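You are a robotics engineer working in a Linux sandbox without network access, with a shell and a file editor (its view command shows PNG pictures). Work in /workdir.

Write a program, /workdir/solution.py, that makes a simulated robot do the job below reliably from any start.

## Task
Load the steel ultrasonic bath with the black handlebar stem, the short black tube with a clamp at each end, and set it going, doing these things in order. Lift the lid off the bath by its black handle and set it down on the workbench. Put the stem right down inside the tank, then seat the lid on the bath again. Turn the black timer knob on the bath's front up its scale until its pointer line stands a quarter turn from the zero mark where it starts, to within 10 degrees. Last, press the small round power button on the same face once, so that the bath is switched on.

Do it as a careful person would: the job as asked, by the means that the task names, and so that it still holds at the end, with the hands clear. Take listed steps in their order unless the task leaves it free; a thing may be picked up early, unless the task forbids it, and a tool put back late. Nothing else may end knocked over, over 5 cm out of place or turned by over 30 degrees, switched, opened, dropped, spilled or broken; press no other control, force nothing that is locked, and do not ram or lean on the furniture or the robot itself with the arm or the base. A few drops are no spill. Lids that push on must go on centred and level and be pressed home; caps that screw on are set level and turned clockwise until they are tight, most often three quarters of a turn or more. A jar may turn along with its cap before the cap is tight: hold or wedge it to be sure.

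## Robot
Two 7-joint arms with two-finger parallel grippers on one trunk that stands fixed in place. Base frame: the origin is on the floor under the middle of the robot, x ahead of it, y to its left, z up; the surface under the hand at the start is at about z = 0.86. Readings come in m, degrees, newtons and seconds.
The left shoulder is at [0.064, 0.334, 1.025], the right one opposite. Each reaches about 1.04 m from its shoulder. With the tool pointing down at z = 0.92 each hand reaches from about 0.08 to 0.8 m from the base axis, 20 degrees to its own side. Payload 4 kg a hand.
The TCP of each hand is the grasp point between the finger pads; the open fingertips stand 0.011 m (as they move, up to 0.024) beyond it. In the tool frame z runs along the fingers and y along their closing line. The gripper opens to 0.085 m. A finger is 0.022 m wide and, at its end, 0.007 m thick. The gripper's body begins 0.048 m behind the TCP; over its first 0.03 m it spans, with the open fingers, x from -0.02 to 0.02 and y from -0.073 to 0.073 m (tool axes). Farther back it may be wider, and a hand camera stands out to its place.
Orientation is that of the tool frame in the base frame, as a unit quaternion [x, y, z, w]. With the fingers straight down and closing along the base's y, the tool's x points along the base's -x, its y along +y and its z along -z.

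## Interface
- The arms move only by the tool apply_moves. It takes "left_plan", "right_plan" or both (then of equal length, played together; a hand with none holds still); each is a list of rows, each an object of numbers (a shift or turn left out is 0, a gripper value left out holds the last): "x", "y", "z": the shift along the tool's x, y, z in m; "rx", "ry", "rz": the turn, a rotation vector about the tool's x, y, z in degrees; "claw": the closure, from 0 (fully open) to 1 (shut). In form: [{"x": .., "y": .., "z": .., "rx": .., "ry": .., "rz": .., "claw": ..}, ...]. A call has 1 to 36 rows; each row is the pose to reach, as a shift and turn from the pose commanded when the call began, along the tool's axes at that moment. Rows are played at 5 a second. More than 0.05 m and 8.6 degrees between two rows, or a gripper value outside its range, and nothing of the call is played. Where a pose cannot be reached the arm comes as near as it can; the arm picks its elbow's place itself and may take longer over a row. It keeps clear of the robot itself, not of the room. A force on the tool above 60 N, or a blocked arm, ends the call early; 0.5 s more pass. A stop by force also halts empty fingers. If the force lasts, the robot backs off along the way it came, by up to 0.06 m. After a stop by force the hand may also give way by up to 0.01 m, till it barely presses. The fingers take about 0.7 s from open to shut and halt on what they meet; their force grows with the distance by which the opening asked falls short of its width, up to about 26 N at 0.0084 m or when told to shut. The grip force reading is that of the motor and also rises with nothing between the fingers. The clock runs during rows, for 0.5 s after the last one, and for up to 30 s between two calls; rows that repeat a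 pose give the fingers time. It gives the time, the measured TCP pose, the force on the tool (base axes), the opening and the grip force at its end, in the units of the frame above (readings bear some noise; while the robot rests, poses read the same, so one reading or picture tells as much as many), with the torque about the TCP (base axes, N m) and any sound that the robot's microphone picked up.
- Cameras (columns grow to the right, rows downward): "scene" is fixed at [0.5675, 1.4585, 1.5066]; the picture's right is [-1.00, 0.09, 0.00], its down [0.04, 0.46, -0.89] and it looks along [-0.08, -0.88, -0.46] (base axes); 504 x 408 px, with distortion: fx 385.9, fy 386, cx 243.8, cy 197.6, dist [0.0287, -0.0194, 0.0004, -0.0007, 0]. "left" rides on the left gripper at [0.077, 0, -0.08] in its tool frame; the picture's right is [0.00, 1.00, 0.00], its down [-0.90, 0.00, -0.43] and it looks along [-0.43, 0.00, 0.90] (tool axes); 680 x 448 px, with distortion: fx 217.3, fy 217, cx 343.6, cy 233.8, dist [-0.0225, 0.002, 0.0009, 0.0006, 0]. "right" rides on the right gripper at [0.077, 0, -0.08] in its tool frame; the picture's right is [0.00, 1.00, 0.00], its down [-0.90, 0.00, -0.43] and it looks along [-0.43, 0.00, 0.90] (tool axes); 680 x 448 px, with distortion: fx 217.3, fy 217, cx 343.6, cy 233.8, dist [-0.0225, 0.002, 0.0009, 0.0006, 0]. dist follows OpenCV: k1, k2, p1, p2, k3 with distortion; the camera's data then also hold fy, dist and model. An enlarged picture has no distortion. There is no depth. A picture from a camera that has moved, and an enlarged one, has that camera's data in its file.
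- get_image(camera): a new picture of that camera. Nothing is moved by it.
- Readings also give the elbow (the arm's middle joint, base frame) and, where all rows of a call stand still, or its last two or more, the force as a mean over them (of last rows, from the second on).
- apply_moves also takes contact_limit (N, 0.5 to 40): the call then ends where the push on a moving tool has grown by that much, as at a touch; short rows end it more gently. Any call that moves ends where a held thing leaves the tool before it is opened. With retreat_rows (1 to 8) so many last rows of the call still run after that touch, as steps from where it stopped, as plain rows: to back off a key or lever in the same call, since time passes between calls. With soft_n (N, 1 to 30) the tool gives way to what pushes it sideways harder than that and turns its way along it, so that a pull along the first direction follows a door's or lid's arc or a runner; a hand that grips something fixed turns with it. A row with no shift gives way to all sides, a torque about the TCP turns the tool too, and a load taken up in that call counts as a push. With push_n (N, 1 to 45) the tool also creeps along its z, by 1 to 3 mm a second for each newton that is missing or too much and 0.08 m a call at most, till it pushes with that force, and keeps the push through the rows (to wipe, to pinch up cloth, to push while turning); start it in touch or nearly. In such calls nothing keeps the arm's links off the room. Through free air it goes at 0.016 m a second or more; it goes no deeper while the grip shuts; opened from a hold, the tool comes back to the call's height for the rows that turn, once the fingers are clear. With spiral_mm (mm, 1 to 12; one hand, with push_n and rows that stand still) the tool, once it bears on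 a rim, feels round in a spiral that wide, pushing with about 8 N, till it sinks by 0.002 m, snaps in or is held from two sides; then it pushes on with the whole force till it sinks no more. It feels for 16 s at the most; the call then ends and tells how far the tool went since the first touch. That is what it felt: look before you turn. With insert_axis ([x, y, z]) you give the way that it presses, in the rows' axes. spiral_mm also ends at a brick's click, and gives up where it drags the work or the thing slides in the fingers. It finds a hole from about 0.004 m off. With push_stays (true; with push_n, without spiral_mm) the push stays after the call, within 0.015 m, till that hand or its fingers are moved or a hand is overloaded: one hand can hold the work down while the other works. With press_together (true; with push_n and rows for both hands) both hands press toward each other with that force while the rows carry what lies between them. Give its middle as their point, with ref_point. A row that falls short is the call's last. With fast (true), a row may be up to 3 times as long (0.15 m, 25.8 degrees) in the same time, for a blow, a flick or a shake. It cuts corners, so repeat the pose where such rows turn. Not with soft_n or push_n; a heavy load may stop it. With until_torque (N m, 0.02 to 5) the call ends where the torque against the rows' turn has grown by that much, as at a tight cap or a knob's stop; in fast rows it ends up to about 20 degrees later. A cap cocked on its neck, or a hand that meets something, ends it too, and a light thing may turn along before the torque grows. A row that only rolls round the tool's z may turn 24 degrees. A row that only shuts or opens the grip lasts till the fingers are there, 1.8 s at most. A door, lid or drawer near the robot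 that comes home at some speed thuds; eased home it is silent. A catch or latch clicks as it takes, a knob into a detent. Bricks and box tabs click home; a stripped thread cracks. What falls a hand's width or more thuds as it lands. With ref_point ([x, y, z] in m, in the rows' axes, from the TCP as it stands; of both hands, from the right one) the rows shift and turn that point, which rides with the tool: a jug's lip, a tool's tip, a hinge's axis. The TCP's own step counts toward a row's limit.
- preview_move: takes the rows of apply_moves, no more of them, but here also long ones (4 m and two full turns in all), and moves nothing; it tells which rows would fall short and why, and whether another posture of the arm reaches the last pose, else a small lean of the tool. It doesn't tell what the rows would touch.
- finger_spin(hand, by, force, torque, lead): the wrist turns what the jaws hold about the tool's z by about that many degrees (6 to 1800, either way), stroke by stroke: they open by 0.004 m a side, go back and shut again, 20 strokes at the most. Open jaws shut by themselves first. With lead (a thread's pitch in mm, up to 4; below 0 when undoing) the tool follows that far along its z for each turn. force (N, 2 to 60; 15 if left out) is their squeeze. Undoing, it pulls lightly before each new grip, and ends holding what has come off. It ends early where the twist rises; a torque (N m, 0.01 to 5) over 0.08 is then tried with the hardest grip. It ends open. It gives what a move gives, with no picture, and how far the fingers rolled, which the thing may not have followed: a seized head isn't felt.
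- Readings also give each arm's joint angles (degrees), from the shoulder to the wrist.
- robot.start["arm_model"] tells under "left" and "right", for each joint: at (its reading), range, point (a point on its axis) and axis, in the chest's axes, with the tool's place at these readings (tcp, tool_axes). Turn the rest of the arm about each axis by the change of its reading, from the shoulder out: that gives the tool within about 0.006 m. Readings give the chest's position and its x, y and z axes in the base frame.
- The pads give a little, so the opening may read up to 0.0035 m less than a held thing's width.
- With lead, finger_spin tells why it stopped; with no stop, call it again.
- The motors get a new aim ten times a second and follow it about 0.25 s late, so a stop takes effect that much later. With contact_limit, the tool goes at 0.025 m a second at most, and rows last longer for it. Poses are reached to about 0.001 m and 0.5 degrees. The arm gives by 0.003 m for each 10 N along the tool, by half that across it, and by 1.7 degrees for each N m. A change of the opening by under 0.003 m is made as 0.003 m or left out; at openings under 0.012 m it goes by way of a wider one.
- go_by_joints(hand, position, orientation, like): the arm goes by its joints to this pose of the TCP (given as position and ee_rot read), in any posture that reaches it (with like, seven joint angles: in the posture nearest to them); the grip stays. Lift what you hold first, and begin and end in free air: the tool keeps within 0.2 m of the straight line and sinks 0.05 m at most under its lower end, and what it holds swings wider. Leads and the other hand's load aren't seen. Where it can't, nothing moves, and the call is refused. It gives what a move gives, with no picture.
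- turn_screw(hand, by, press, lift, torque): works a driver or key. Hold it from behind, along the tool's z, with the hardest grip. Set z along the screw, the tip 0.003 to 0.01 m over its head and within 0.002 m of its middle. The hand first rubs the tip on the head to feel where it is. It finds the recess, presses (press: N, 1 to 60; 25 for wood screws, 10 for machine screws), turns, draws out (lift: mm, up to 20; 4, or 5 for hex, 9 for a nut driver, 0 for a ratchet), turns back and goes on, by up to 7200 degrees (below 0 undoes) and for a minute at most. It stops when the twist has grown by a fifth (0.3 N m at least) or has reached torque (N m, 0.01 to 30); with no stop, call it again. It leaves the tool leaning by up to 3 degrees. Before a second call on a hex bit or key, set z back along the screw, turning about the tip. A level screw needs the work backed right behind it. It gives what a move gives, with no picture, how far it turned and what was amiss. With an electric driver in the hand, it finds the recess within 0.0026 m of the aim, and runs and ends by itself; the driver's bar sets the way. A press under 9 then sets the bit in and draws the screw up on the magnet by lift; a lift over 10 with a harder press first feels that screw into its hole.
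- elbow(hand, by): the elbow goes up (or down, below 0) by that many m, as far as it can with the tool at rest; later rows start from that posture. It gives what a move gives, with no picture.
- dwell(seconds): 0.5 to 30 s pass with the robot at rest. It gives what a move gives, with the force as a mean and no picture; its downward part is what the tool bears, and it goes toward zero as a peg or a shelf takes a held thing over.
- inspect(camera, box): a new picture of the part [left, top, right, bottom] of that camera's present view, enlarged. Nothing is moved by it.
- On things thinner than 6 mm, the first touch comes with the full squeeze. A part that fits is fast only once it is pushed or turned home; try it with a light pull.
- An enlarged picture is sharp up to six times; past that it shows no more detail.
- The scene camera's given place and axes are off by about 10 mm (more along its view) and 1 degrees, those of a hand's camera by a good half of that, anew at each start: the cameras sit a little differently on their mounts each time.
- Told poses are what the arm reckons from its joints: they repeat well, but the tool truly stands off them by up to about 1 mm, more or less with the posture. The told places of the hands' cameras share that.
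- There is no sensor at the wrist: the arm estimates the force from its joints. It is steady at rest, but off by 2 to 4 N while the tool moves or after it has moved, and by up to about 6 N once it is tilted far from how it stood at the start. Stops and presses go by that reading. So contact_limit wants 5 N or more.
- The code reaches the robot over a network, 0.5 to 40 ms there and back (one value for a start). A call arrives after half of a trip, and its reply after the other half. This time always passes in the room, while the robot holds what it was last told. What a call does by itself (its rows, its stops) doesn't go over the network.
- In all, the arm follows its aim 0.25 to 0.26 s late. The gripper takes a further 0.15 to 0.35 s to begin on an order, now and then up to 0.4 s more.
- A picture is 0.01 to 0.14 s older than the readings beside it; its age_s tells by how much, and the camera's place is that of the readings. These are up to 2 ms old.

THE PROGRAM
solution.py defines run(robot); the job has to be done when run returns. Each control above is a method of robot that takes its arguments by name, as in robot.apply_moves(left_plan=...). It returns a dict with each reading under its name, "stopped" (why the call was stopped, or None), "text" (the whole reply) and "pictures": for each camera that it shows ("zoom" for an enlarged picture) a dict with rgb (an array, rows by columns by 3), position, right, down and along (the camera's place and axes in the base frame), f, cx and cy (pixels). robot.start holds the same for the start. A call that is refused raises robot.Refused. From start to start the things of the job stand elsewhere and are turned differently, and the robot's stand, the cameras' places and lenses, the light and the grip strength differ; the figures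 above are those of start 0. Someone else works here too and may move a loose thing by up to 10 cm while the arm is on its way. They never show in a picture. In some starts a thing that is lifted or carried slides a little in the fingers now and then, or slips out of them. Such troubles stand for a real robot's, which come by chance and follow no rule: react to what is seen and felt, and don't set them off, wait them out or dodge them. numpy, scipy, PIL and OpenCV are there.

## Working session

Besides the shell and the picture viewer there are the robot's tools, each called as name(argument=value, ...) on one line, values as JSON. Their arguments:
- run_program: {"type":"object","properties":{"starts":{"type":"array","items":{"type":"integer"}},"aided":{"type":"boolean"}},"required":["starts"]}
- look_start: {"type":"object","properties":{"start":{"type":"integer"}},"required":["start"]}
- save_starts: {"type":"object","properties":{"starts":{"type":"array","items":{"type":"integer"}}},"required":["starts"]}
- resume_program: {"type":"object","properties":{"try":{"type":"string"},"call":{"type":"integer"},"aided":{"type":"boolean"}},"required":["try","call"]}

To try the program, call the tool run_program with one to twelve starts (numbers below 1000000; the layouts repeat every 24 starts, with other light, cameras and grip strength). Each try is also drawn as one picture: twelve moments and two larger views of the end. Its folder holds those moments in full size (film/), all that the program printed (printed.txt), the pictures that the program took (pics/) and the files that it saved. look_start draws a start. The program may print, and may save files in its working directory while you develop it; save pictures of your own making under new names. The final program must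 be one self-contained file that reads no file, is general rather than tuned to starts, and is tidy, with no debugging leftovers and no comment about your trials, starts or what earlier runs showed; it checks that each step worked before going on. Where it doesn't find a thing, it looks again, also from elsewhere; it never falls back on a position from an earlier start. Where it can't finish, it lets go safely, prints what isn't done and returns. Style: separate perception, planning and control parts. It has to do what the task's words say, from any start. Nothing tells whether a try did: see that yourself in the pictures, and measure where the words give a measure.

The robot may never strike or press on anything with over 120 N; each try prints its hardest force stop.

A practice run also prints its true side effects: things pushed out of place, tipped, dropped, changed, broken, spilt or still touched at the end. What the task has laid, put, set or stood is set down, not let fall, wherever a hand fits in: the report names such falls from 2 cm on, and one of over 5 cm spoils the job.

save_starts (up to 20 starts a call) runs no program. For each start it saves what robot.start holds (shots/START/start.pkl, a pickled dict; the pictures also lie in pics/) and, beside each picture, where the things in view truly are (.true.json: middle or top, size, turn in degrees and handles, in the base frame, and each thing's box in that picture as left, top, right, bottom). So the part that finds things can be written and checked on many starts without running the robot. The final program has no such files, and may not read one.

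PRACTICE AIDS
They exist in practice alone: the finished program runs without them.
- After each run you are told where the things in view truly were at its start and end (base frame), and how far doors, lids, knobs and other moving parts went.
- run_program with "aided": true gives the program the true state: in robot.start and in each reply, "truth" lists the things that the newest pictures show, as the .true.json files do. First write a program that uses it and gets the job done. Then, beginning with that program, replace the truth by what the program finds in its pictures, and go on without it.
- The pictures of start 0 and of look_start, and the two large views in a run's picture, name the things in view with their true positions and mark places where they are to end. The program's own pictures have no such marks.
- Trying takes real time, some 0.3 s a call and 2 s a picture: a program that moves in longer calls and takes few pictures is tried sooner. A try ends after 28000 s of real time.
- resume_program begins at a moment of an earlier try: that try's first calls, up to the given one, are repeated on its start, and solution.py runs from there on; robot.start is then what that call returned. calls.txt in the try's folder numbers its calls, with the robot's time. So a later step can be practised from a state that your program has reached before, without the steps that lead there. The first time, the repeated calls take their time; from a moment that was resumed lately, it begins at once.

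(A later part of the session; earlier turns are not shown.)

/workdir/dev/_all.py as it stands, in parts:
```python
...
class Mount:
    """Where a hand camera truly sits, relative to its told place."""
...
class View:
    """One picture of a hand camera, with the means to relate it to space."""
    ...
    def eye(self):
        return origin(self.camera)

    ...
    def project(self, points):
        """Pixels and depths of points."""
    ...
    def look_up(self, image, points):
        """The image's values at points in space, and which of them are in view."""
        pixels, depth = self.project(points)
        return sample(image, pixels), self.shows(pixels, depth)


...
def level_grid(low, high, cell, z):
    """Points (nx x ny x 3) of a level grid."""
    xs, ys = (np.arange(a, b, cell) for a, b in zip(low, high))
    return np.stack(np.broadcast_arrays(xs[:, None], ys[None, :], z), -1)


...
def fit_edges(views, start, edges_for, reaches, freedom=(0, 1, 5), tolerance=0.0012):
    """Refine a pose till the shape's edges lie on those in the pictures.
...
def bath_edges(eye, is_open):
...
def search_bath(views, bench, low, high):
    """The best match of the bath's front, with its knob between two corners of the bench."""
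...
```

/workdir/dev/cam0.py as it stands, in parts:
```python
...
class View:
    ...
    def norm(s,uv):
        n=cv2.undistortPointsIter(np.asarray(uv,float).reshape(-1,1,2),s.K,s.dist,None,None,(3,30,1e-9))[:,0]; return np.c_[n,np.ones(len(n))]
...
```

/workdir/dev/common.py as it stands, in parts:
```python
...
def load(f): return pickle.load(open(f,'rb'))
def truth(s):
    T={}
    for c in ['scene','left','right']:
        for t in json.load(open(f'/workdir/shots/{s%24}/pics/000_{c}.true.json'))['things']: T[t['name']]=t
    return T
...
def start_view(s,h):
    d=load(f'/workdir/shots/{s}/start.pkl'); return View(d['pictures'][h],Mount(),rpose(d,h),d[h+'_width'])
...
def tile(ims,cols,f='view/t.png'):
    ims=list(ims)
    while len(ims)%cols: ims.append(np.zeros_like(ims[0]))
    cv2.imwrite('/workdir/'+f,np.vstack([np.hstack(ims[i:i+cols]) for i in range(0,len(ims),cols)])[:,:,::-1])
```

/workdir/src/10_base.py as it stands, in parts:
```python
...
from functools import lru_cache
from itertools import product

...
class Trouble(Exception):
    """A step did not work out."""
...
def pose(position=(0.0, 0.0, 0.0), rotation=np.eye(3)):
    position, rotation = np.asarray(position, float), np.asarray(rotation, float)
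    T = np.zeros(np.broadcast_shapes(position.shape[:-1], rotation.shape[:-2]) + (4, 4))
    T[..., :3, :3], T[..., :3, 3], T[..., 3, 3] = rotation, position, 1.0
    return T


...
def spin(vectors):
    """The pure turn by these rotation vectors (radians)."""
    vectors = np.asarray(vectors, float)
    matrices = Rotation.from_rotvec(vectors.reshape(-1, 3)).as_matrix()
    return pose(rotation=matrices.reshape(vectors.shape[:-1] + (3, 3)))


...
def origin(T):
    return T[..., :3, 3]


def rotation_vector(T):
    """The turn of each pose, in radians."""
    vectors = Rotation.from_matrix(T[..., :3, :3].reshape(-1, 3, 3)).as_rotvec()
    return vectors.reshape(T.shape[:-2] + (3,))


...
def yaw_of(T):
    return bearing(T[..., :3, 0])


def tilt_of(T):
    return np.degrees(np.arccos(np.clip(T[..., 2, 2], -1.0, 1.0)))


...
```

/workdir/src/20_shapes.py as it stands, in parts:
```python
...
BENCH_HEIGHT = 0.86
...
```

```bash
cd /workdir && cat src/60_kin.py src/70_arm.py dev/tail_survey.py dev/common.py dev/cam0.py
```

```text
# =============================================================================
# Planning: the arm
# =============================================================================

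DOWN = turn(Y, 180.0)


def tool_attitude(heading, lean, roll):
    """Fingers down, leaning forward along the heading; with no roll the camera is behind and below."""
    return turn(Z, heading) @ turn(Y, 180.0 - np.asarray(lean, float)) @ turn(Z, roll)


def backed(T, distance):
    return T @ shift(z=-distance)


class Chain:
    """One arm's kinematics, for many postures at once. Joint angles are in radians."""

    LONGEST_STRETCH = 0.724  # from shoulder to wrist, with the elbow still a little bent

    def __init__(self, model, chest):
        self.reference = np.radians(model["at"])
        self.limits = np.radians(model["range"])
        self.points = place(chest, model["point"])
        self.axes = unit(np.array(model["axis"]) @ chest[:3, :3].T)
        u, _, vt = np.linalg.svd(np.transpose(model["tool_axes"]))
        self.tool = chest @ pose(model["tcp"], u @ vt)
        self.shoulder = np.array([*self.points[0, :2], self.points[1, 2]])

    def forward(self, q):
        """Tool poses, and each joint's point and axis."""
        R, t = np.tile(np.eye(3), (len(q), 1, 1)), np.zeros((len(q), 3))
        points, axes = [], []
        for point, axis, angle in zip(self.points, self.axes, (q - self.reference).T):
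            points.append(R @ point + t)
            axes.append(R @ axis)
            K = np.cross(np.eye(3), axis)
            R = R @ (np.eye(3) + np.sin(angle)[:, None, None] * K + (1 - np.cos(angle))[:, None, None] * (K @ K))
            t = points[-1] - R @ point
        return pose(t, R) @ self.tool, np.stack(points, 1), np.stack(axes, 1)

    def solve(self, q, goal, rounds):
        """Damped steps towards the goal. Gives the postures, what is left of the error, and the elbows."""
        for _ in range(rounds + 1):
            T, points, axes = self.forward(q)
            error = np.c_[origin(goal) - origin(T), 0.3 * rotation_vector(goal @ inverse(T))]
            J = np.concatenate([np.cross(axes, origin(T)[:, None] - points), 0.3 * axes], -1)
            step = (J @ np.linalg.solve(np.swapaxes(J, 1, 2) @ J + 1e-4 * np.eye(6), error[..., None]))[..., 0]
            step *= np.minimum(1, 0.4 / (np.abs(step).max(1, keepdims=True) + 1e-9))
            q = np.clip(q + step, *self.limits.T)
        return q, np.linalg.norm(error, axis=1), points[:, 3]

    def track(self, q, path):
        """The least freedom, in degrees, that each posture keeps while the tool follows the path."""
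        freedom = np.full(len(q), 90.0)
        side = np.sign(self.shoulder[1])
        for goal in path:
            q, error, elbow = self.solve(q, goal, 3)
            to_limit = np.degrees(np.minimum(q - self.limits[:, 0], self.limits[:, 1] - q)).min(1)
            elbow_room = 300 * np.minimum(elbow[:, 2] - self.shoulder[2] - 0.1, side * elbow[:, 1] + 0.02)
            freedom = np.minimum(freedom, np.minimum(to_limit, elbow_room) - 5000 * np.maximum(error - 0.002, 0))
        return freedom

    def posture_for(self, waypoints, present):
        """The posture in which to begin a path, near the present one if that is as good, and its freedom."""
        path = densify(waypoints, 0.04, 10.0)
        wrist = origin(backed(path[0], WRIST_TO_TCP))
        towards = np.radians(bearing(wrist - self.shoulder))
        sign = np.sign(self.axes[0, 2])
        seeds = [(sign * towards + swivel, 0.5, swivel, 1.3, forearm, bend, roll)
                 for swivel, (forearm, bend), roll in product(
                     (0, -0.5, 0.5, -1.1, 1.1), ((0, 1.1), (-2, -0.8), (2, -0.8)), (-2, 0, 2))]
        q, error, _ = self.solve(np.vstack([present, seeds]), path[0], 25)
        q = q[error < 0.002]
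        if not len(q):
            return present, -90.0
        freedom = self.track(q, path)
        best = np.argmax(np.minimum(freedom, 25) - 0.04 * np.degrees(np.abs(q - present)).max(1))
        return q[best], float(freedom[best])

    def stretch(self, T):
        """By how much the wrist of each tool pose lies beyond the arm's comfortable reach."""
        return np.linalg.norm(origin(backed(T, WRIST_TO_TCP)) - self.shoulder, axis=-1) - self.LONGEST_STRETCH


# =============================================================================
# Control
# =============================================================================

class Arm:
    """One arm with its gripper and camera."""

    MOST_ROWS = 36

    def __init__(self, robot, side):
        self.robot, self.side = robot, side
        self.reading = robot.start
        self.mount = Mount()
        chest = pose(robot.start["chest position"], np.transpose(robot.start["chest axes"]))
        self.chain = Chain(robot.start["arm_model"][side], chest)

    def _value(self, name):
        return np.array(self.reading[f"{self.side}_{name}"], float)

    @property
    def tool(self):
        return pose(self._value("position"), Rotation.from_quat(self._value("ee_rot")).as_matrix())

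    @property
    def joints(self):
        return np.radians(self._value("joint angles"))

    @property
    def opening(self):
        return float(self._value("width"))

    @property
    def force(self):
        return self._value("force")

    def view_of(self, picture):
        return View(picture, self.mount, self.tool, min(self.opening, FULL_OPENING))

    def look(self):
        return self.view_of(self.robot.get_image(camera=self.side)["pictures"][self.side])

    def look_closer(self, view, points):
        """An enlarged picture of the part of the present view that holds these points."""
        pixels = view.project(points)[0]
        middle = (pixels.min(0) + pixels.max(0)) / 2
        half = view.size / 2 * np.clip((np.ptp(pixels, axis=0) / view.size).max(), 0.17, 1.0)
        middle = np.clip(middle, half, view.size - half)
        box = [int(v) for v in (*(middle - half), *(middle + half))]
        return self.view_of(self.robot.inspect(camera=self.side, box=box)["pictures"]["zoom"])

    def wait(self, seconds=0.6):
        self.reading = self.robot.dwell(seconds=seconds)

    def play(self, steps, opening=None, **options):
        """One call of rows, each a pose relative to the tool. Gives the reason of a stop, or None."""
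        rows = [dict(zip(("x", "y", "z", "rx", "ry", "rz"), map(float, (*origin(T), *np.degrees(rotation_vector(T))))))
                for T in steps]
        if opening is not None:
            for row in rows:
                row["claw"] = float(np.clip(1 - opening / FULL_OPENING, 0, 1))
        self.reading = self.robot.apply_moves(**{f"{self.side}_plan": rows}, **options)
        return self.reading["stopped"]

    def set_opening(self, opening):
        self.play([np.eye(4)], opening)

    def move(self, *waypoints, step=0.03, angle=6.0, **options):
        """Straight legs through the waypoints. Gives the reason of a stop, or None."""
        path = densify([self.tool, *waypoints], step, angle)[1:]
        while len(path):
            steps = inverse(self.tool) @ path[:self.MOST_ROWS]
            too_far = np.flatnonzero(gap(np.eye(4), steps)[1] > 120)
            count = too_far[0] if len(too_far) else len(steps)
            stop = self.play(steps[:count], **options)
            distance, degrees = gap(self.tool, path[count - 1])
            if stop or distance > 0.012 or degrees > 2.5:
                return stop or "the arm fell short"
            path = path[count:]
        return None

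    def go(self, *waypoints, **options):
        """A move that has to arrive."""
        stop = self.move(*waypoints, **options)
        if stop:
            raise Trouble(stop)

    def go_exactly(self, goal, **options):
        self.go(goal, **options)
        for _ in range(2):
            distance, degrees = gap(self.tool, goal)
            if distance > 0.0008 or degrees > 0.5:
                self.go(goal)

    def travel(self, waypoints):
        """Go by the joints to the first waypoint, in a posture that can follow the rest."""
        posture, freedom = self.chain.posture_for(waypoints, self.joints)
        if freedom < 0:
            raise Trouble("no posture of the arm reaches there")
        goal = waypoints[0]
        try:
            self.reading = self.robot.go_by_joints(
                hand=self.side, position=origin(goal).tolist(),
                orientation=Rotation.from_matrix(goal[:3, :3]).as_quat().tolist(),
                like=np.degrees(posture).tolist())
        except self.robot.Refused as refusal:
            raise Trouble(str(refusal)) from refusal
        if self.reading["stopped"]:
            raise Trouble(self.reading["stopped"])


def survey_poses(chain,bath):
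    knob=place(bath,[KNOB])[0]
    stations=[(-0.30,-0.16,0.36,10,40),(-0.33,0.02,0.33,0,90),(-0.28,0.24,0.33,10,60),(-0.12,0.26,0.31,12,120),
              (-0.14,0.08,0.33,15,175),(-0.17,-0.06,0.33,12,215),(-0.13,-0.2,0.33,15,270),(-0.2,-0.12,0.33,45,320),(-0.2,0.2,0.3,45,50)]
    out=[]
    for dx,dy,h,lean,roll in stations:
        p=np.array([min(max(knob[0]+dx,0.3),0.58),knob[1]+dy,BENCH_HEIGHT+h])
        out.append(pose(p)@tool_attitude(bearing(p-chain.shoulder),lean,roll))
    return out
def run(robot):
    import pickle,time
    arms=[Arm(robot,s) for s in('left','right')]
    f=max((search_bath([a.view_of(robot.start['pictures'][a.side])],0.86,(0.35,-0.9),(1.0,0.9)) for a in arms),key=lambda f:f.score)
    arm,idle=sorted(arms,key=lambda a:np.linalg.norm(a.chain.shoulder-origin(f.pose)))
    side=np.sign(idle.chain.shoulder[1])
    idle.travel([shift(0.3,side*0.52,1.22)@tool_attitude(0,0,-side*60)])
    print('idle',idle.reading['time_s'],np.degrees(idle.joints).round())
    data=[]
    for T in survey_poses(arm.chain,f.pose):
        try: arm.travel([T])
        except Trouble as e: print('TROUBLE',e); continue
        r=robot.get_image(camera=arm.side); data.append((r['pictures'][arm.side],arm.tool,arm.opening))
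        print(arm.reading['time_s'],np.degrees(arm.joints).round(),np.round(gap(arm.tool,T),4))
    pickle.dump(dict(data=data,side=arm.side,rough=f.pose,start=robot.start),open('survey.pkl','wb'))
import sys,glob,pickle,json,time
src=''.join(open(f).read() for f in sorted(glob.glob('/workdir/src/*.py')))
open('/workdir/dev/_all.py','w').write(src)
from _all import *
def load(f): return pickle.load(open(f,'rb'))
def truth(s):
    T={}
    for c in ['scene','left','right']:
        for t in json.load(open(f'/workdir/shots/{s%24}/pics/000_{c}.true.json'))['things']: T[t['name']]=t
    return T
def tpose(t,z): return flat_pose(t['centre'][0],t['centre'][1],z,t['yaw'])
def rpose(r,h): return pose(r[h+'_position'],Rotation.from_quat(r[h+'_ee_rot']).as_matrix())
def start_view(s,h):
    d=load(f'/workdir/shots/{s}/start.pkl'); return View(d['pictures'][h],Mount(),rpose(d,h),d[h+'_width'])
def dots(im,v,P,col=(0,255,0),sc=1):
    uv,d=v.project(np.asarray(P).reshape(-1,3))
    for u in uv[d>0.01]:
        if abs(u).max()<5000: cv2.circle(im,tuple(int(round(k)) for k in (u+0.5)*sc-0.5),0 if sc==1 else 1,col,-1)
def tile(ims,cols,f='view/t.png'):
    ims=list(ims)
    while len(ims)%cols: ims.append(np.zeros_like(ims[0]))
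    cv2.imwrite('/workdir/'+f,np.vstack([np.hstack(ims[i:i+cols]) for i in range(0,len(ims),cols)])[:,:,::-1])
import numpy as np, cv2, pickle
from scipy.spatial.transform import Rotation as Rot
from scipy.optimize import least_squares
class View:
    def __init__(s,pic,d=np.zeros(6)):
        s.pic=pic; s.rgb=pic['rgb']; s.R0=np.column_stack([pic['right'],pic['down'],pic['along']]); u,_,vt=np.linalg.svd(s.R0); s.R0=u@vt; s.p0=np.array(pic['position'])
        s.K=np.array([[pic['f'],0,pic['cx']],[0,pic.get('fy',pic['f']),pic['cy']],[0,0,1.]]); s.dist=np.array(pic.get('dist',np.zeros(5)),float); s.set(d)
    def set(s,d): s.R=s.R0@Rot.from_rotvec(d[3:6]).as_matrix(); s.p=s.p0+s.R0@d[:3]
    def proj(s,P):
        c=(np.asarray(P,float)-s.p)@s.R; z=np.maximum(c[...,2],1e-3); x=c[...,0]/z; y=c[...,1]/z; k=s.dist; r2=np.minimum(x*x+y*y,5); g=1+k[0]*r2+k[1]*r2*r2
        return np.stack([s.K[0,0]*(x*g+2*k[2]*x*y+k[3]*(r2+2*x*x))+s.K[0,2], s.K[1,1]*(y*g+k[2]*(r2+2*y*y)+2*k[3]*x*y)+s.K[1,2]],-1)
    def norm(s,uv):
        n=cv2.undistortPointsIter(np.asarray(uv,float).reshape(-1,1,2),s.K,s.dist,None,None,(3,30,1e-9))[:,0]; return np.c_[n,np.ones(len(n))]
    def plane(s,o,a,b,na,nb,res):
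        i,j=np.meshgrid(np.arange(na),np.arange(nb)); P=np.array(o)+i[...,None]*res*np.array(a)+j[...,None]*res*np.array(b)
        uv=s.proj(P).astype(np.float32); return cv2.remap(s.rgb,uv[...,0],uv[...,1],cv2.INTER_CUBIC)
def load(f): return pickle.load(open(f,'rb'))
def calib(views,z0=0.86):
    sift=cv2.SIFT_create(4000,contrastThreshold=0.01); F=[]
    for v in views:
        o=np.array([0.15,-0.9,z0]); im=v.plane(o,[0,1,0],[1,0,0],900,600,0.0015); g=cv2.cvtColor(im,cv2.COLOR_RGB2GRAY)
        k,d=sift.detectAndCompute(g,cv2.erode((g>40).astype(np.uint8),np.ones((9,9))))
        xy=np.array([q.pt for q in k]); P=np.c_[o[0]+xy[:,1]*0.0015,o[1]+xy[:,0]*0.0015,np.full(len(xy),z0)]
        F.append((P,d,v.norm(v.proj(P))))
    M=[]
    for i in range(len(views)):
        for j in range(i):
            m=cv2.BFMatcher().knnMatch(F[i][1],F[j][1],k=2)
            a=np.array([(p.queryIdx,p.trainIdx) for p,q in m if p.distance<0.8*q.distance]).reshape(-1,2)
            a=a[np.linalg.norm(F[i][0][a[:,0]]-F[j][0][a[:,1]],axis=1)<0.04]
            if len(a): M.append((i,j,F[i][2][a[:,0]],F[j][2][a[:,1]]))
    def res(x):
        for v in views: v.set(x[:6])
        out=[]
        for i,j,a,b in M:
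            def hit(v,n): r=n@v.R.T; return v.p+r*((x[6]-v.p[2])/r[:,2:])
            out.append((hit(views[i],a)-hit(views[j],b))[:,:2].ravel())
        return np.concatenate(out)*1000
    x=np.r_[np.zeros(6),z0]
    for sc in (5,2,1): x=least_squares(res,x,loss='cauchy',f_scale=sc,x_scale=1e-3).x
    r=res(x); print('n',len(r)//2,'med',np.median(abs(r)),'d',np.round(x[:3]*1000,2),np.round(np.degrees(x[3:6]),2),'z',x[6]); return x
def grid(im,o,res,step=0.01,sa=1,sb=1):
    im=im.copy(); ov=im.copy()
    for ax in (0,1):
        n=im.shape[1-ax]; s=(sa,sb)[ax]
        for k in range(-200,200):
            i=int(round((k*step-o[ax])*s/res))
            if 0<=i<n:
                col=(255,255,0) if k%5==0 else (0,255,255)
                cv2.line(ov,(i,0) if ax==0 else (0,i),(i,9999) if ax==0 else (9999,i),col,1)
                if k%2==0: cv2.putText(im,str(int(round(k*step*1000))),(i-8,10) if ax==0 else (0,i+3),0,0.33,(0,255,0),1)
    return cv2.addWeighted(im,0.85,ov,0.15,0)
def gam(im,g=0.6): return (255*(im/255.)**g).astype(np.uint8)
```

```bash
cd /workdir && ls runs runs/009_start0 runs/009_start0/pics | head -80; cat runs/009_start0/printed.txt; cat > dev/t6.py <<'E'
from common import *
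d=load('/workdir/runs/009_start0/survey.pkl')
tile([p['rgb'] for p,t,o in d['data']],3)
E
python3 dev/t6.py
```

```text
runs:
003_start18
004_start18
005_start18
006_start18
007_start18
008_start18
009_start0
009_start6

runs/009_start0:
calls.txt
film
film.png
pics
printed.txt
solution.py
survey.pkl

runs/009_start0/pics:
000_left.json
000_left.png
000_right.json
000_right.png
000_scene.json
000_scene.png
004_right.json
004_right.png
007_right.json
007_right.png
009_right.json
009_right.png
012_right.json
012_right.png
014_right.json
014_right.png
017_right.json
017_right.png
019_right.json
019_right.png
022_right.json
022_right.png
025_right.json
025_right.png
idle 7.9 [ 12.  -1.  50.  75.   1. 105. 158.]
12.5 [ 14.  -8.  25.  82.   4.  95. 135.] [0.0004 0.2088]
15.4 [  8.  -4.  -9.  84.  -0. 100.  91.] [0.0006 0.1624]
17.3 [ 22.  13. -30.  68.   8.  91. 114.] [0.0005 0.2118]
20.6 [38. 30.  9. 44. -5. 94. 63.] [0.0009 0.3509]
23.7 [ 55.  16.  54.  69. -17.  87.  18.] [0.0004 0.1972]
26.5 [ 52.  11.  66.  75. -13.  89. -22.] [0.0004 0.256 ]
29.5 [ 31.  24.  81.  68. -32.  92. -66.] [0.0003 0.2266]
33.1 [ 88.  35. 147. 112. -56.  71. -83.] [0.0007 0.2051]
39.6 [ 103.  -16.   54.  110. -146.  -38.  -80.] [0.0005 0.232 ]
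```

View /workdir/view/t.png

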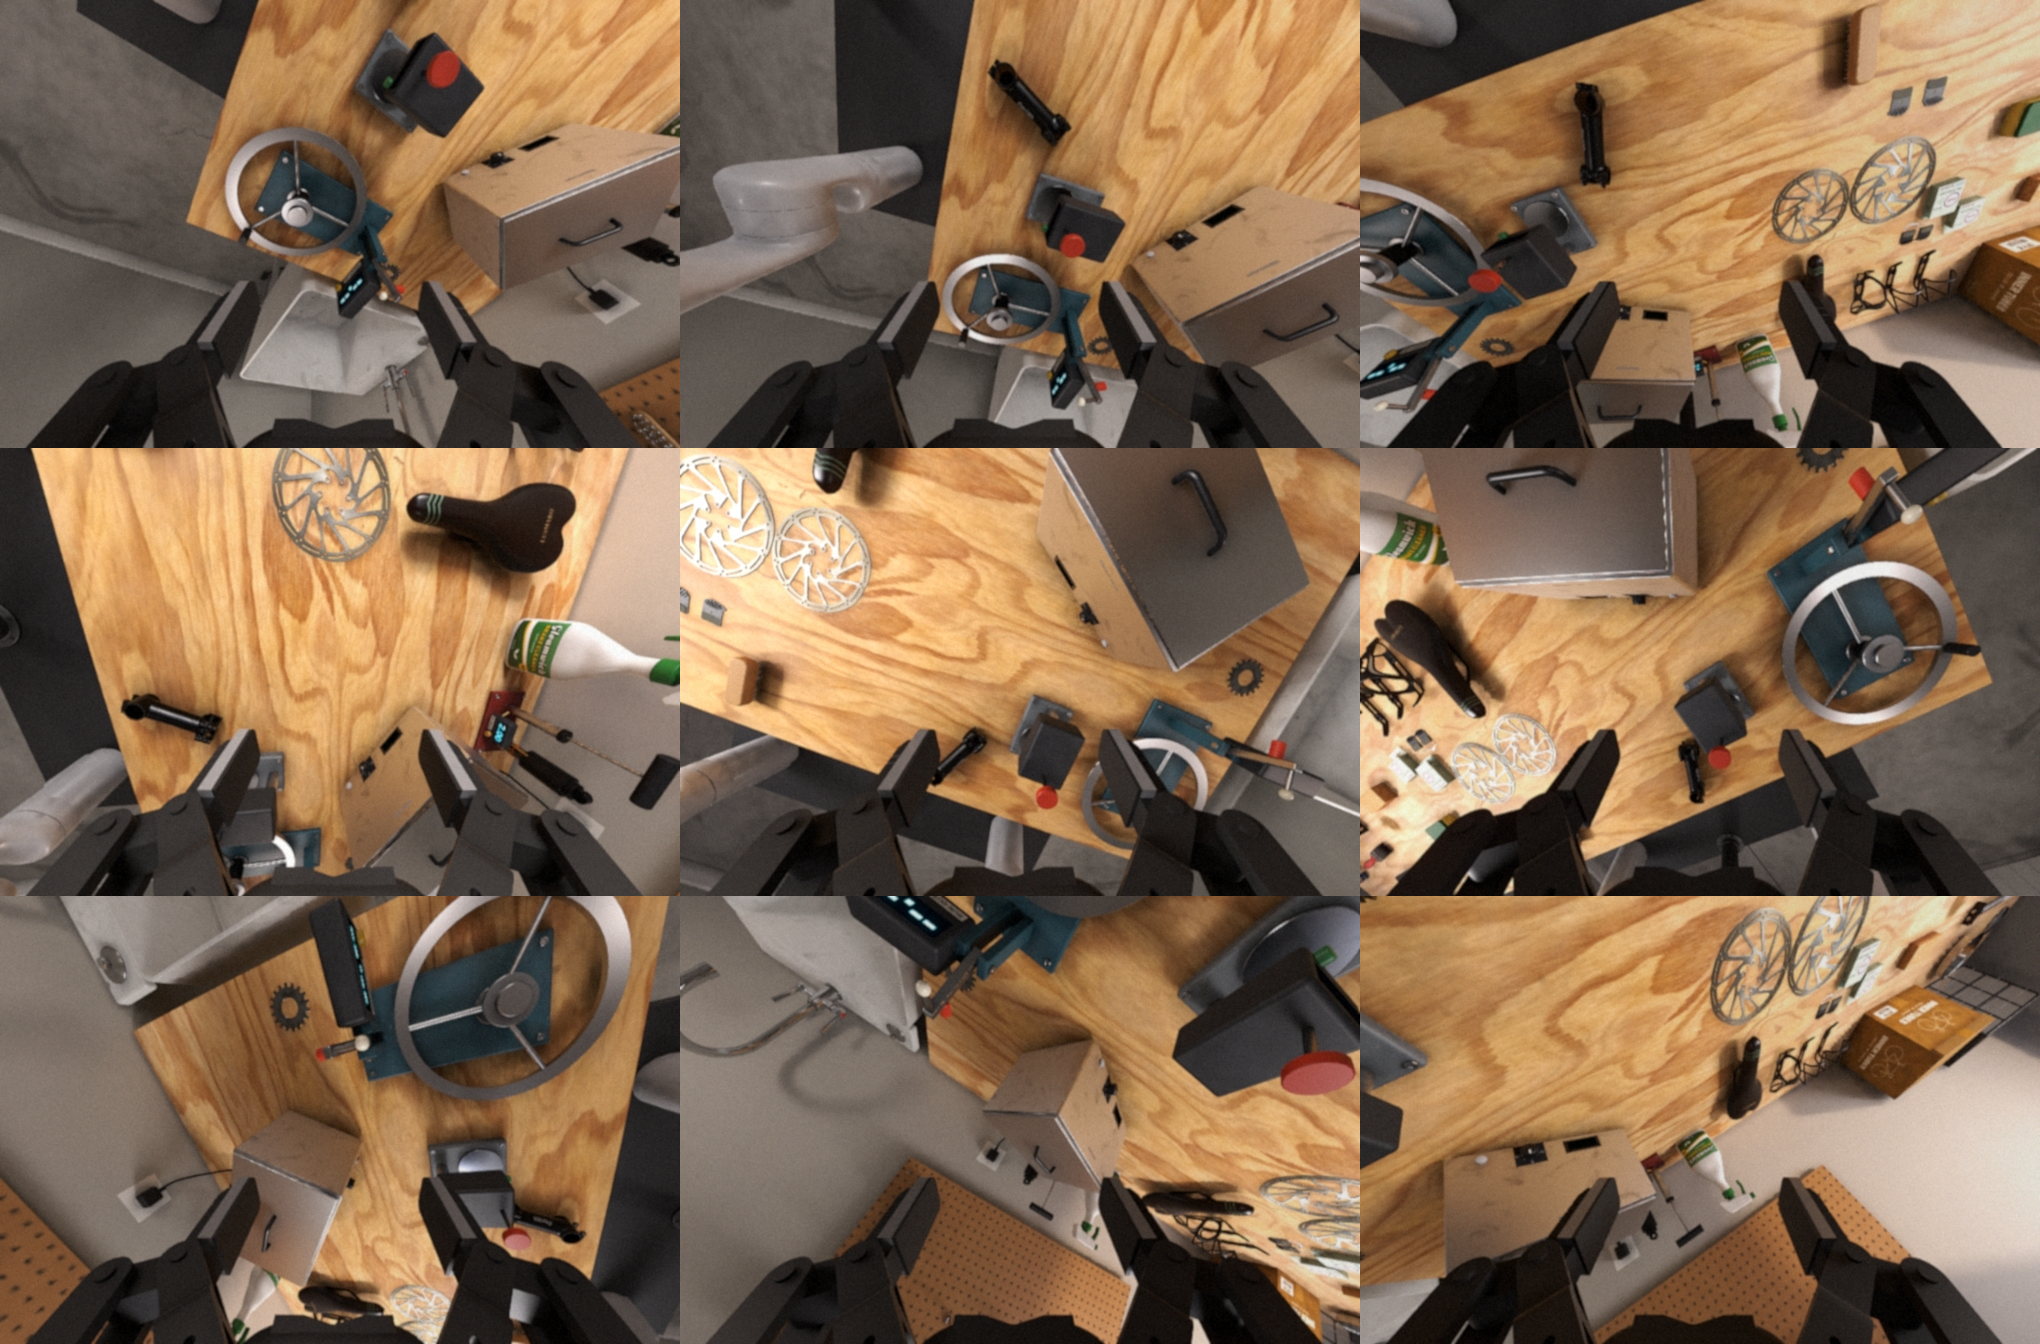

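```bash
cd /workdir && cat > src/35_calib.py <<'E'
# =============================================================================
# Perception: how the hand camera sits on its mount
# =============================================================================

def grain_features(view, bench, radius=0.42, cell=0.0015):
    """Features of the bench's top as seen from straight above: places, descriptors and rays."""
    low = view.eye[:2] - radius
    grid = level_grid(low, low + 2 * radius, cell, bench)
    grey, seen = view.look_up(view.grey, grid)
    image = np.clip(90 * (grey - ndimage.uniform_filter(grey, 41)) * 2 + 128, 0, 255).astype(np.uint8)
    usable = cv2.erode(seen.astype(np.uint8), np.ones((9, 9)))
    keys, descriptors = cv2.SIFT_create(1500, contrastThreshold=0.02).detectAndCompute(image, usable)
    if len(keys) < 2:
        return None
    points = np.c_[low + cell * np.array([key.pt[::-1] for key in keys]), np.full(len(keys), bench)]
    return points, descriptors, view.rays(view.project(points)[0])


def matched_rays(views, bench):
    """For features seen twice: the told camera pose and the ray, in either picture."""
    features = [(view, grain_features(view, bench)) for view in views]
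    matches = []
    for (view_a, a), (view_b, b) in combinations([pair for pair in features if pair[1]], 2):
        near = np.linalg.norm(a[0][:, None] - b[0][None], axis=-1) < 0.035
        for pair in cv2.BFMatcher().knnMatch(a[1], b[1], k=2, mask=near.astype(np.uint8)):
            if len(pair) == 2 and pair[0].distance < 0.65 * pair[1].distance:
                matches.append((view_a.told, a[2][pair[0].queryIdx], view_b.told, b[2][pair[0].trainIdx]))
    return [np.array(column) for column in zip(*matches)]


def calibrate(mount, views):
    """Correct the mount so that the wood grain falls on the same spots in all views. Gives the bench's height."""
    def error_of(values):
        return pose(values[:3]) @ spin(values[3:6])

    def misses(values, told_a, rays_a, told_b, rays_b):
        spots = []
        for told, rays in ((told_a, rays_a), (told_b, rays_b)):
            camera = told @ error_of(values)
            direction = (camera[:, :3, :3] @ rays[..., None])[..., 0]
            spots.append(origin(camera) + direction * (BENCH_HEIGHT + values[6] - camera[:, 2, 3:]) / direction[:, 2:])
        expected_spread = np.r_[0.005, 0.005, 0.007, 0.01, 0.01, 0.01, 0.002]
        return np.r_[(spots[0] - spots[1])[:, :2].ravel() * 1000, np.tile(0.3 * values / expected_spread, 100)]

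    values = np.zeros(7)
    for scales in ((6, 2), (2, 1)):
        matches = matched_rays(views, BENCH_HEIGHT + values[6])
        if not matches or len(matches[0]) < 100:
            raise Trouble("the pictures show too little of the bench")
        for scale in scales:
            fit = least_squares(misses, values, args=matches, loss="cauchy", f_scale=scale, x_scale=1e-3, max_nfev=20)
            values = fit.x
        mount.error = error_of(values)
    return BENCH_HEIGHT + values[6]


E
sed -i 's/^from itertools import product/from itertools import combinations, product/' src/10_base.py
cat >> dev/common.py <<'E'
def survey(f):
    d=load(f); m=Mount(); d['views']=[View(p,m,t,min(o,0.085)) for p,t,o in d['data']]; d['mount']=m; return d
def show(T): return f"{np.round(origin(T)*1000,1)} yaw {yaw_of(T):.2f} tilt {tilt_of(T):.2f}"
E
cat > dev/t7.py <<'E'
from common import *
for s in (0,6):
    d=survey(f'/workdir/runs/009_start{s}/survey.pkl'); V=d['views']; m=d['mount']
    for sub in (V,V[:7],V[::2],V[1::2]):
        m.error=np.eye(4); t=time.time(); z=calibrate(m,sub)
        print(s,len(sub),round(time.time()-t,1),np.round(origin(m.error)*1000,2),np.round(np.degrees(rotation_vector(m.error)),2),round(z,4),len(matched_rays(sub,z)[0]))
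    m.error=np.eye(4); z=calibrate(m,V)
    T=truth(s); print({k:(v['centre'],v.get('yaw')) for k,v in T.items() if any(w in k for w in('bath','lid','stem'))})
    r=search_bath(V[:3],z,(0.35,-0.9),(1,0.9)); print(show(r.pose),r.score)
    t=time.time(); f=fit_edges(V,r.pose,lambda e:bath_edges(e,False),(0.008,0.004,0.002)); print(show(f.pose),f.score,time.time()-t)
E
python3 dev/t7.py
```

```text
0 9 6.5 [ 3.56 -1.62  1.18] [-0.17 -0.06  0.02] 0.8596 2095
0 7 3.4 [ 3.41 -0.9   0.21] [-0.14 -0.06  0.01] 0.861 1412
0 5 2.0 [ 3.8  -2.3   1.38] [-0.22 -0.12  0.04] 0.8589 523
0 4 1.4 [ 3.25 -0.4   1.04] [-0.08 -0.03  0.02] 0.8609 313
{'bath lid': ([0.752, -0.279, 1.056], -123.0), 'handlebar stem': ([0.304, -0.13, 0.881], -25.0), 'ultrasonic bath': ([0.752, -0.279, 0.95], -123.0), 'ultrasonic bath timer knob': ([0.653, -0.254, 0.892], None), 'ultrasonic bath power button': ([0.625, -0.308, 0.886], None)}
[ 750.6 -280.5  859.6] yaw -122.80 tilt 0.00 0.958983531681779
[ 752.3 -279.7  859.6] yaw -122.86 tilt 0.00 0.7893518518518519 0.25963473320007324
6 9 4.5 [-0.66  3.16  4.62] [ 0.09 -0.22 -0.11] 0.8576 1363
6 7 3.6 [-0.42  3.62  3.44] [ 0.06 -0.26 -0.12] 0.8594 846
6 5 2.1 [-1.02  2.69  4.98] [ 0.03 -0.19 -0.09] 0.8573 365
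6 4 1.4 [-0.36  2.5   2.64] [-0.11 -0.29 -0.13] 0.8598 143
{'bath lid': ([0.74, 0.293, 1.056], -79.0), 'handlebar stem': ([0.453, 0.48, 0.881], -14.0), 'ultrasonic bath': ([0.74, 0.293, 0.95], -80.0), 'ultrasonic bath timer knob': ([0.652, 0.242, 0.892], None), 'ultrasonic bath power button': ([0.669, 0.184, 0.886], None)}
[743.3 293.5 857.6] yaw -77.70 tilt 0.00 0.9789691215906388
[742.7 292.4 857.6] yaw -78.98 tilt 0.00 0.6704851752021563 0.2617313861846924
```

```bash
cd /workdir && sed -i 's/0.01, 0.01, 0.01, 0.002\]/0.01, 0.01, 0.01, 0.0005]/' src/35_calib.py && cat > dev/t8.py <<'E'
from common import *
# chroma stats of wood in the start pictures
ims=[]
for s in range(24):
    v=start_view(s,'right' if s!=6 else 'left')
    g=level_grid((0.25,v.eye[1]-0.3),(0.6,v.eye[1]+0.3),0.004,0.86)
    c,seen=v.look_up(v.colour,g); c=c[seen]
    a=c[:,0]-c[:,1]; b=c[:,1]-c[:,2]; l=c.mean(1)
    warm=(a+b)>0.5*np.percentile(a+b,70)
    q=lambda x:np.round(np.percentile(x,[1,10,50,90,99]),2)
    print(s,'a',q(a[warm]),'b',q(b[warm]),'l',q(l[warm]),'cold',round(1-warm.mean(),2),np.round(np.median(c[~warm,0]-c[~warm,2]),2))
E
python3 dev/t8.py
```

```text
0 a [0.22 0.25 0.3  0.4  0.99] b [0.19 0.38 0.46 0.54 0.63] l [3.38 4.22 4.93 5.12 5.22] cold 0.21 0.04
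1 a [0.15 0.19 0.25 0.33 0.43] b [0.21 0.33 0.43 0.53 0.6 ] l [3.54 4.46 4.98 5.17 5.25] cold 0.18 -0.02
2 a [0.1  0.17 0.26 0.37 0.92] b [0.18 0.33 0.42 0.52 0.6 ] l [3.36 4.55 5.17 5.32 5.39] cold 0.21 -0.0
3 a [0.   0.02 0.13 0.35 0.81] b [0.07 0.25 0.33 0.48 0.56] l [3.21 4.38 5.35 5.45 5.47] cold 0.31 0.12
4 a [0.07 0.13 0.21 0.31 0.78] b [0.16 0.26 0.34 0.44 0.53] l [3.72 4.72 5.24 5.37 5.43] cold 0.17 0.05
5 a [0.21 0.27 0.33 0.43 0.98] b [0.27 0.47 0.56 0.65 0.71] l [3.22 4.24 4.83 5.04 5.12] cold 0.3 0.13
6 a [0.07 0.13 0.24 0.35 0.77] b [0.16 0.34 0.45 0.57 0.65] l [3.16 4.41 5.2  5.34 5.41] cold 0.2 0.09
7 a [0.19 0.24 0.28 0.37 0.98] b [0.22 0.4  0.48 0.55 0.61] l [3.38 4.27 4.86 5.06 5.17] cold 0.29 -0.01
8 a [0.05 0.12 0.25 0.38 0.95] b [0.18 0.34 0.42 0.52 0.61] l [3.19 4.42 5.22 5.36 5.42] cold 0.22 0.17
9 a [0.17 0.22 0.31 0.41 1.04] b [0.23 0.43 0.55 0.65 0.73] l [3.27 4.45 5.1  5.25 5.31] cold 0.27 0.17
10 a [0.2  0.24 0.29 0.38 0.86] b [0.22 0.39 0.47 0.56 0.62] l [3.46 4.4  4.93 5.09 5.18] cold 0.23 0.02
11 a [0.13 0.21 0.28 0.4  0.94] b [0.16 0.31 0.42 0.53 0.64] l [3.04 4.15 5.05 5.28 5.37] cold 0.23 -0.01
12 a [0.14 0.17 0.22 0.29 0.92] b [0.18 0.32 0.4  0.48 0.53] l [3.65 4.48 5.01 5.16 5.25] cold 0.32 -0.1
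13 a [0.2  0.22 0.28 0.37 0.43] b [0.2  0.32 0.4  0.49 0.55] l [3.33 4.39 4.95 5.16 5.25] cold 0.16 -0.01
14 a [0.24 0.27 0.33 0.44 0.69] b [0.22 0.37 0.44 0.53 0.59] l [3.68 4.47 4.88 5.03 5.12] cold 0.12 0.1
15 a [0.21 0.25 0.31 0.4  0.97] b [0.26 0.46 0.56 0.65 0.72] l [3.24 4.18 4.79 4.97 5.08] cold 0.22 0.13
16 a [0.08 0.15 0.27 0.36 0.93] b [0.16 0.32 0.42 0.52 0.6 ] l [3.19 4.3  5.17 5.34 5.41] cold 0.24 0.03
17 a [0.21 0.25 0.3  0.39 0.77] b [0.23 0.4  0.48 0.56 0.63] l [3.34 4.52 5.02 5.19 5.28] cold 0.25 0.04
18 a [0.22 0.26 0.32 0.4  0.97] b [0.23 0.43 0.5  0.58 0.65] l [3.06 4.25 4.94 5.12 5.22] cold 0.25 0.04
19 a [0.21 0.27 0.34 0.47 1.12] b [0.22 0.36 0.48 0.6  0.71] l [3.02 3.74 4.65 5.09 5.2 ] cold 0.35 0.06
20 a [0.25 0.3  0.35 0.45 0.93] b [0.26 0.48 0.56 0.65 0.73] l [3.26 4.3  4.87 5.03 5.09] cold 0.22 0.18
21 a [0.06 0.12 0.22 0.33 0.53] b [0.23 0.32 0.41 0.52 0.61] l [3.35 4.56 5.19 5.37 5.42] cold 0.17 0.15
22 a [0.22 0.25 0.31 0.41 0.98] b [0.22 0.36 0.45 0.53 0.61] l [3.22 4.26 4.95 5.14 5.24] cold 0.15 0.08
23 a [0.18 0.21 0.26 0.35 0.47] b [0.24 0.4  0.48 0.57 0.63] l [3.24 4.29 4.96 5.14 5.24] cold 0.18 0.04
```

```bash
cd /workdir && cat > src/55_room.py <<'E'
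# =============================================================================
# Perception: free space over the bench
# =============================================================================

def wood_mask(view):
    """The pixels that have the colour of the bench's top."""
    red, green, blue = np.moveaxis(view.colour, 2, 0)
    yellowness, redness = green - blue, red - green
    warm = view.clear & (yellowness > 0.22) & (view.grey > np.percentile(view.grey, 95) - 1.0)
    if warm.mean() < 0.02:
        return np.zeros(view.grey.shape, bool)
    wood = ((yellowness > 0.55 * np.median(yellowness[warm])) & (redness > -0.03) & (redness < yellowness + 0.12)
            & (view.grey > np.median(view.grey[warm]) - 1.1))
    return view.clear & (cv2.medianBlur(wood.astype(np.uint8), 3) > 0)


E
cat > dev/t9.py <<'E'
from common import *
V=survey('/workdir/runs/009_start0/survey.pkl')['views'][:3]+survey('/workdir/runs/009_start6/survey.pkl')['views'][:6]+[start_view(s,'right') for s in (3,19,9)]
ims=[]
for v in V:
    im=v.rgb.copy(); m=wood_mask(v); im[m]=(im[m]*0.5+np.array([0,110,0])).astype(np.uint8); ims.append(im)
tile(ims,3)
E
python3 dev/t9.py
```

```text
(no output)
```

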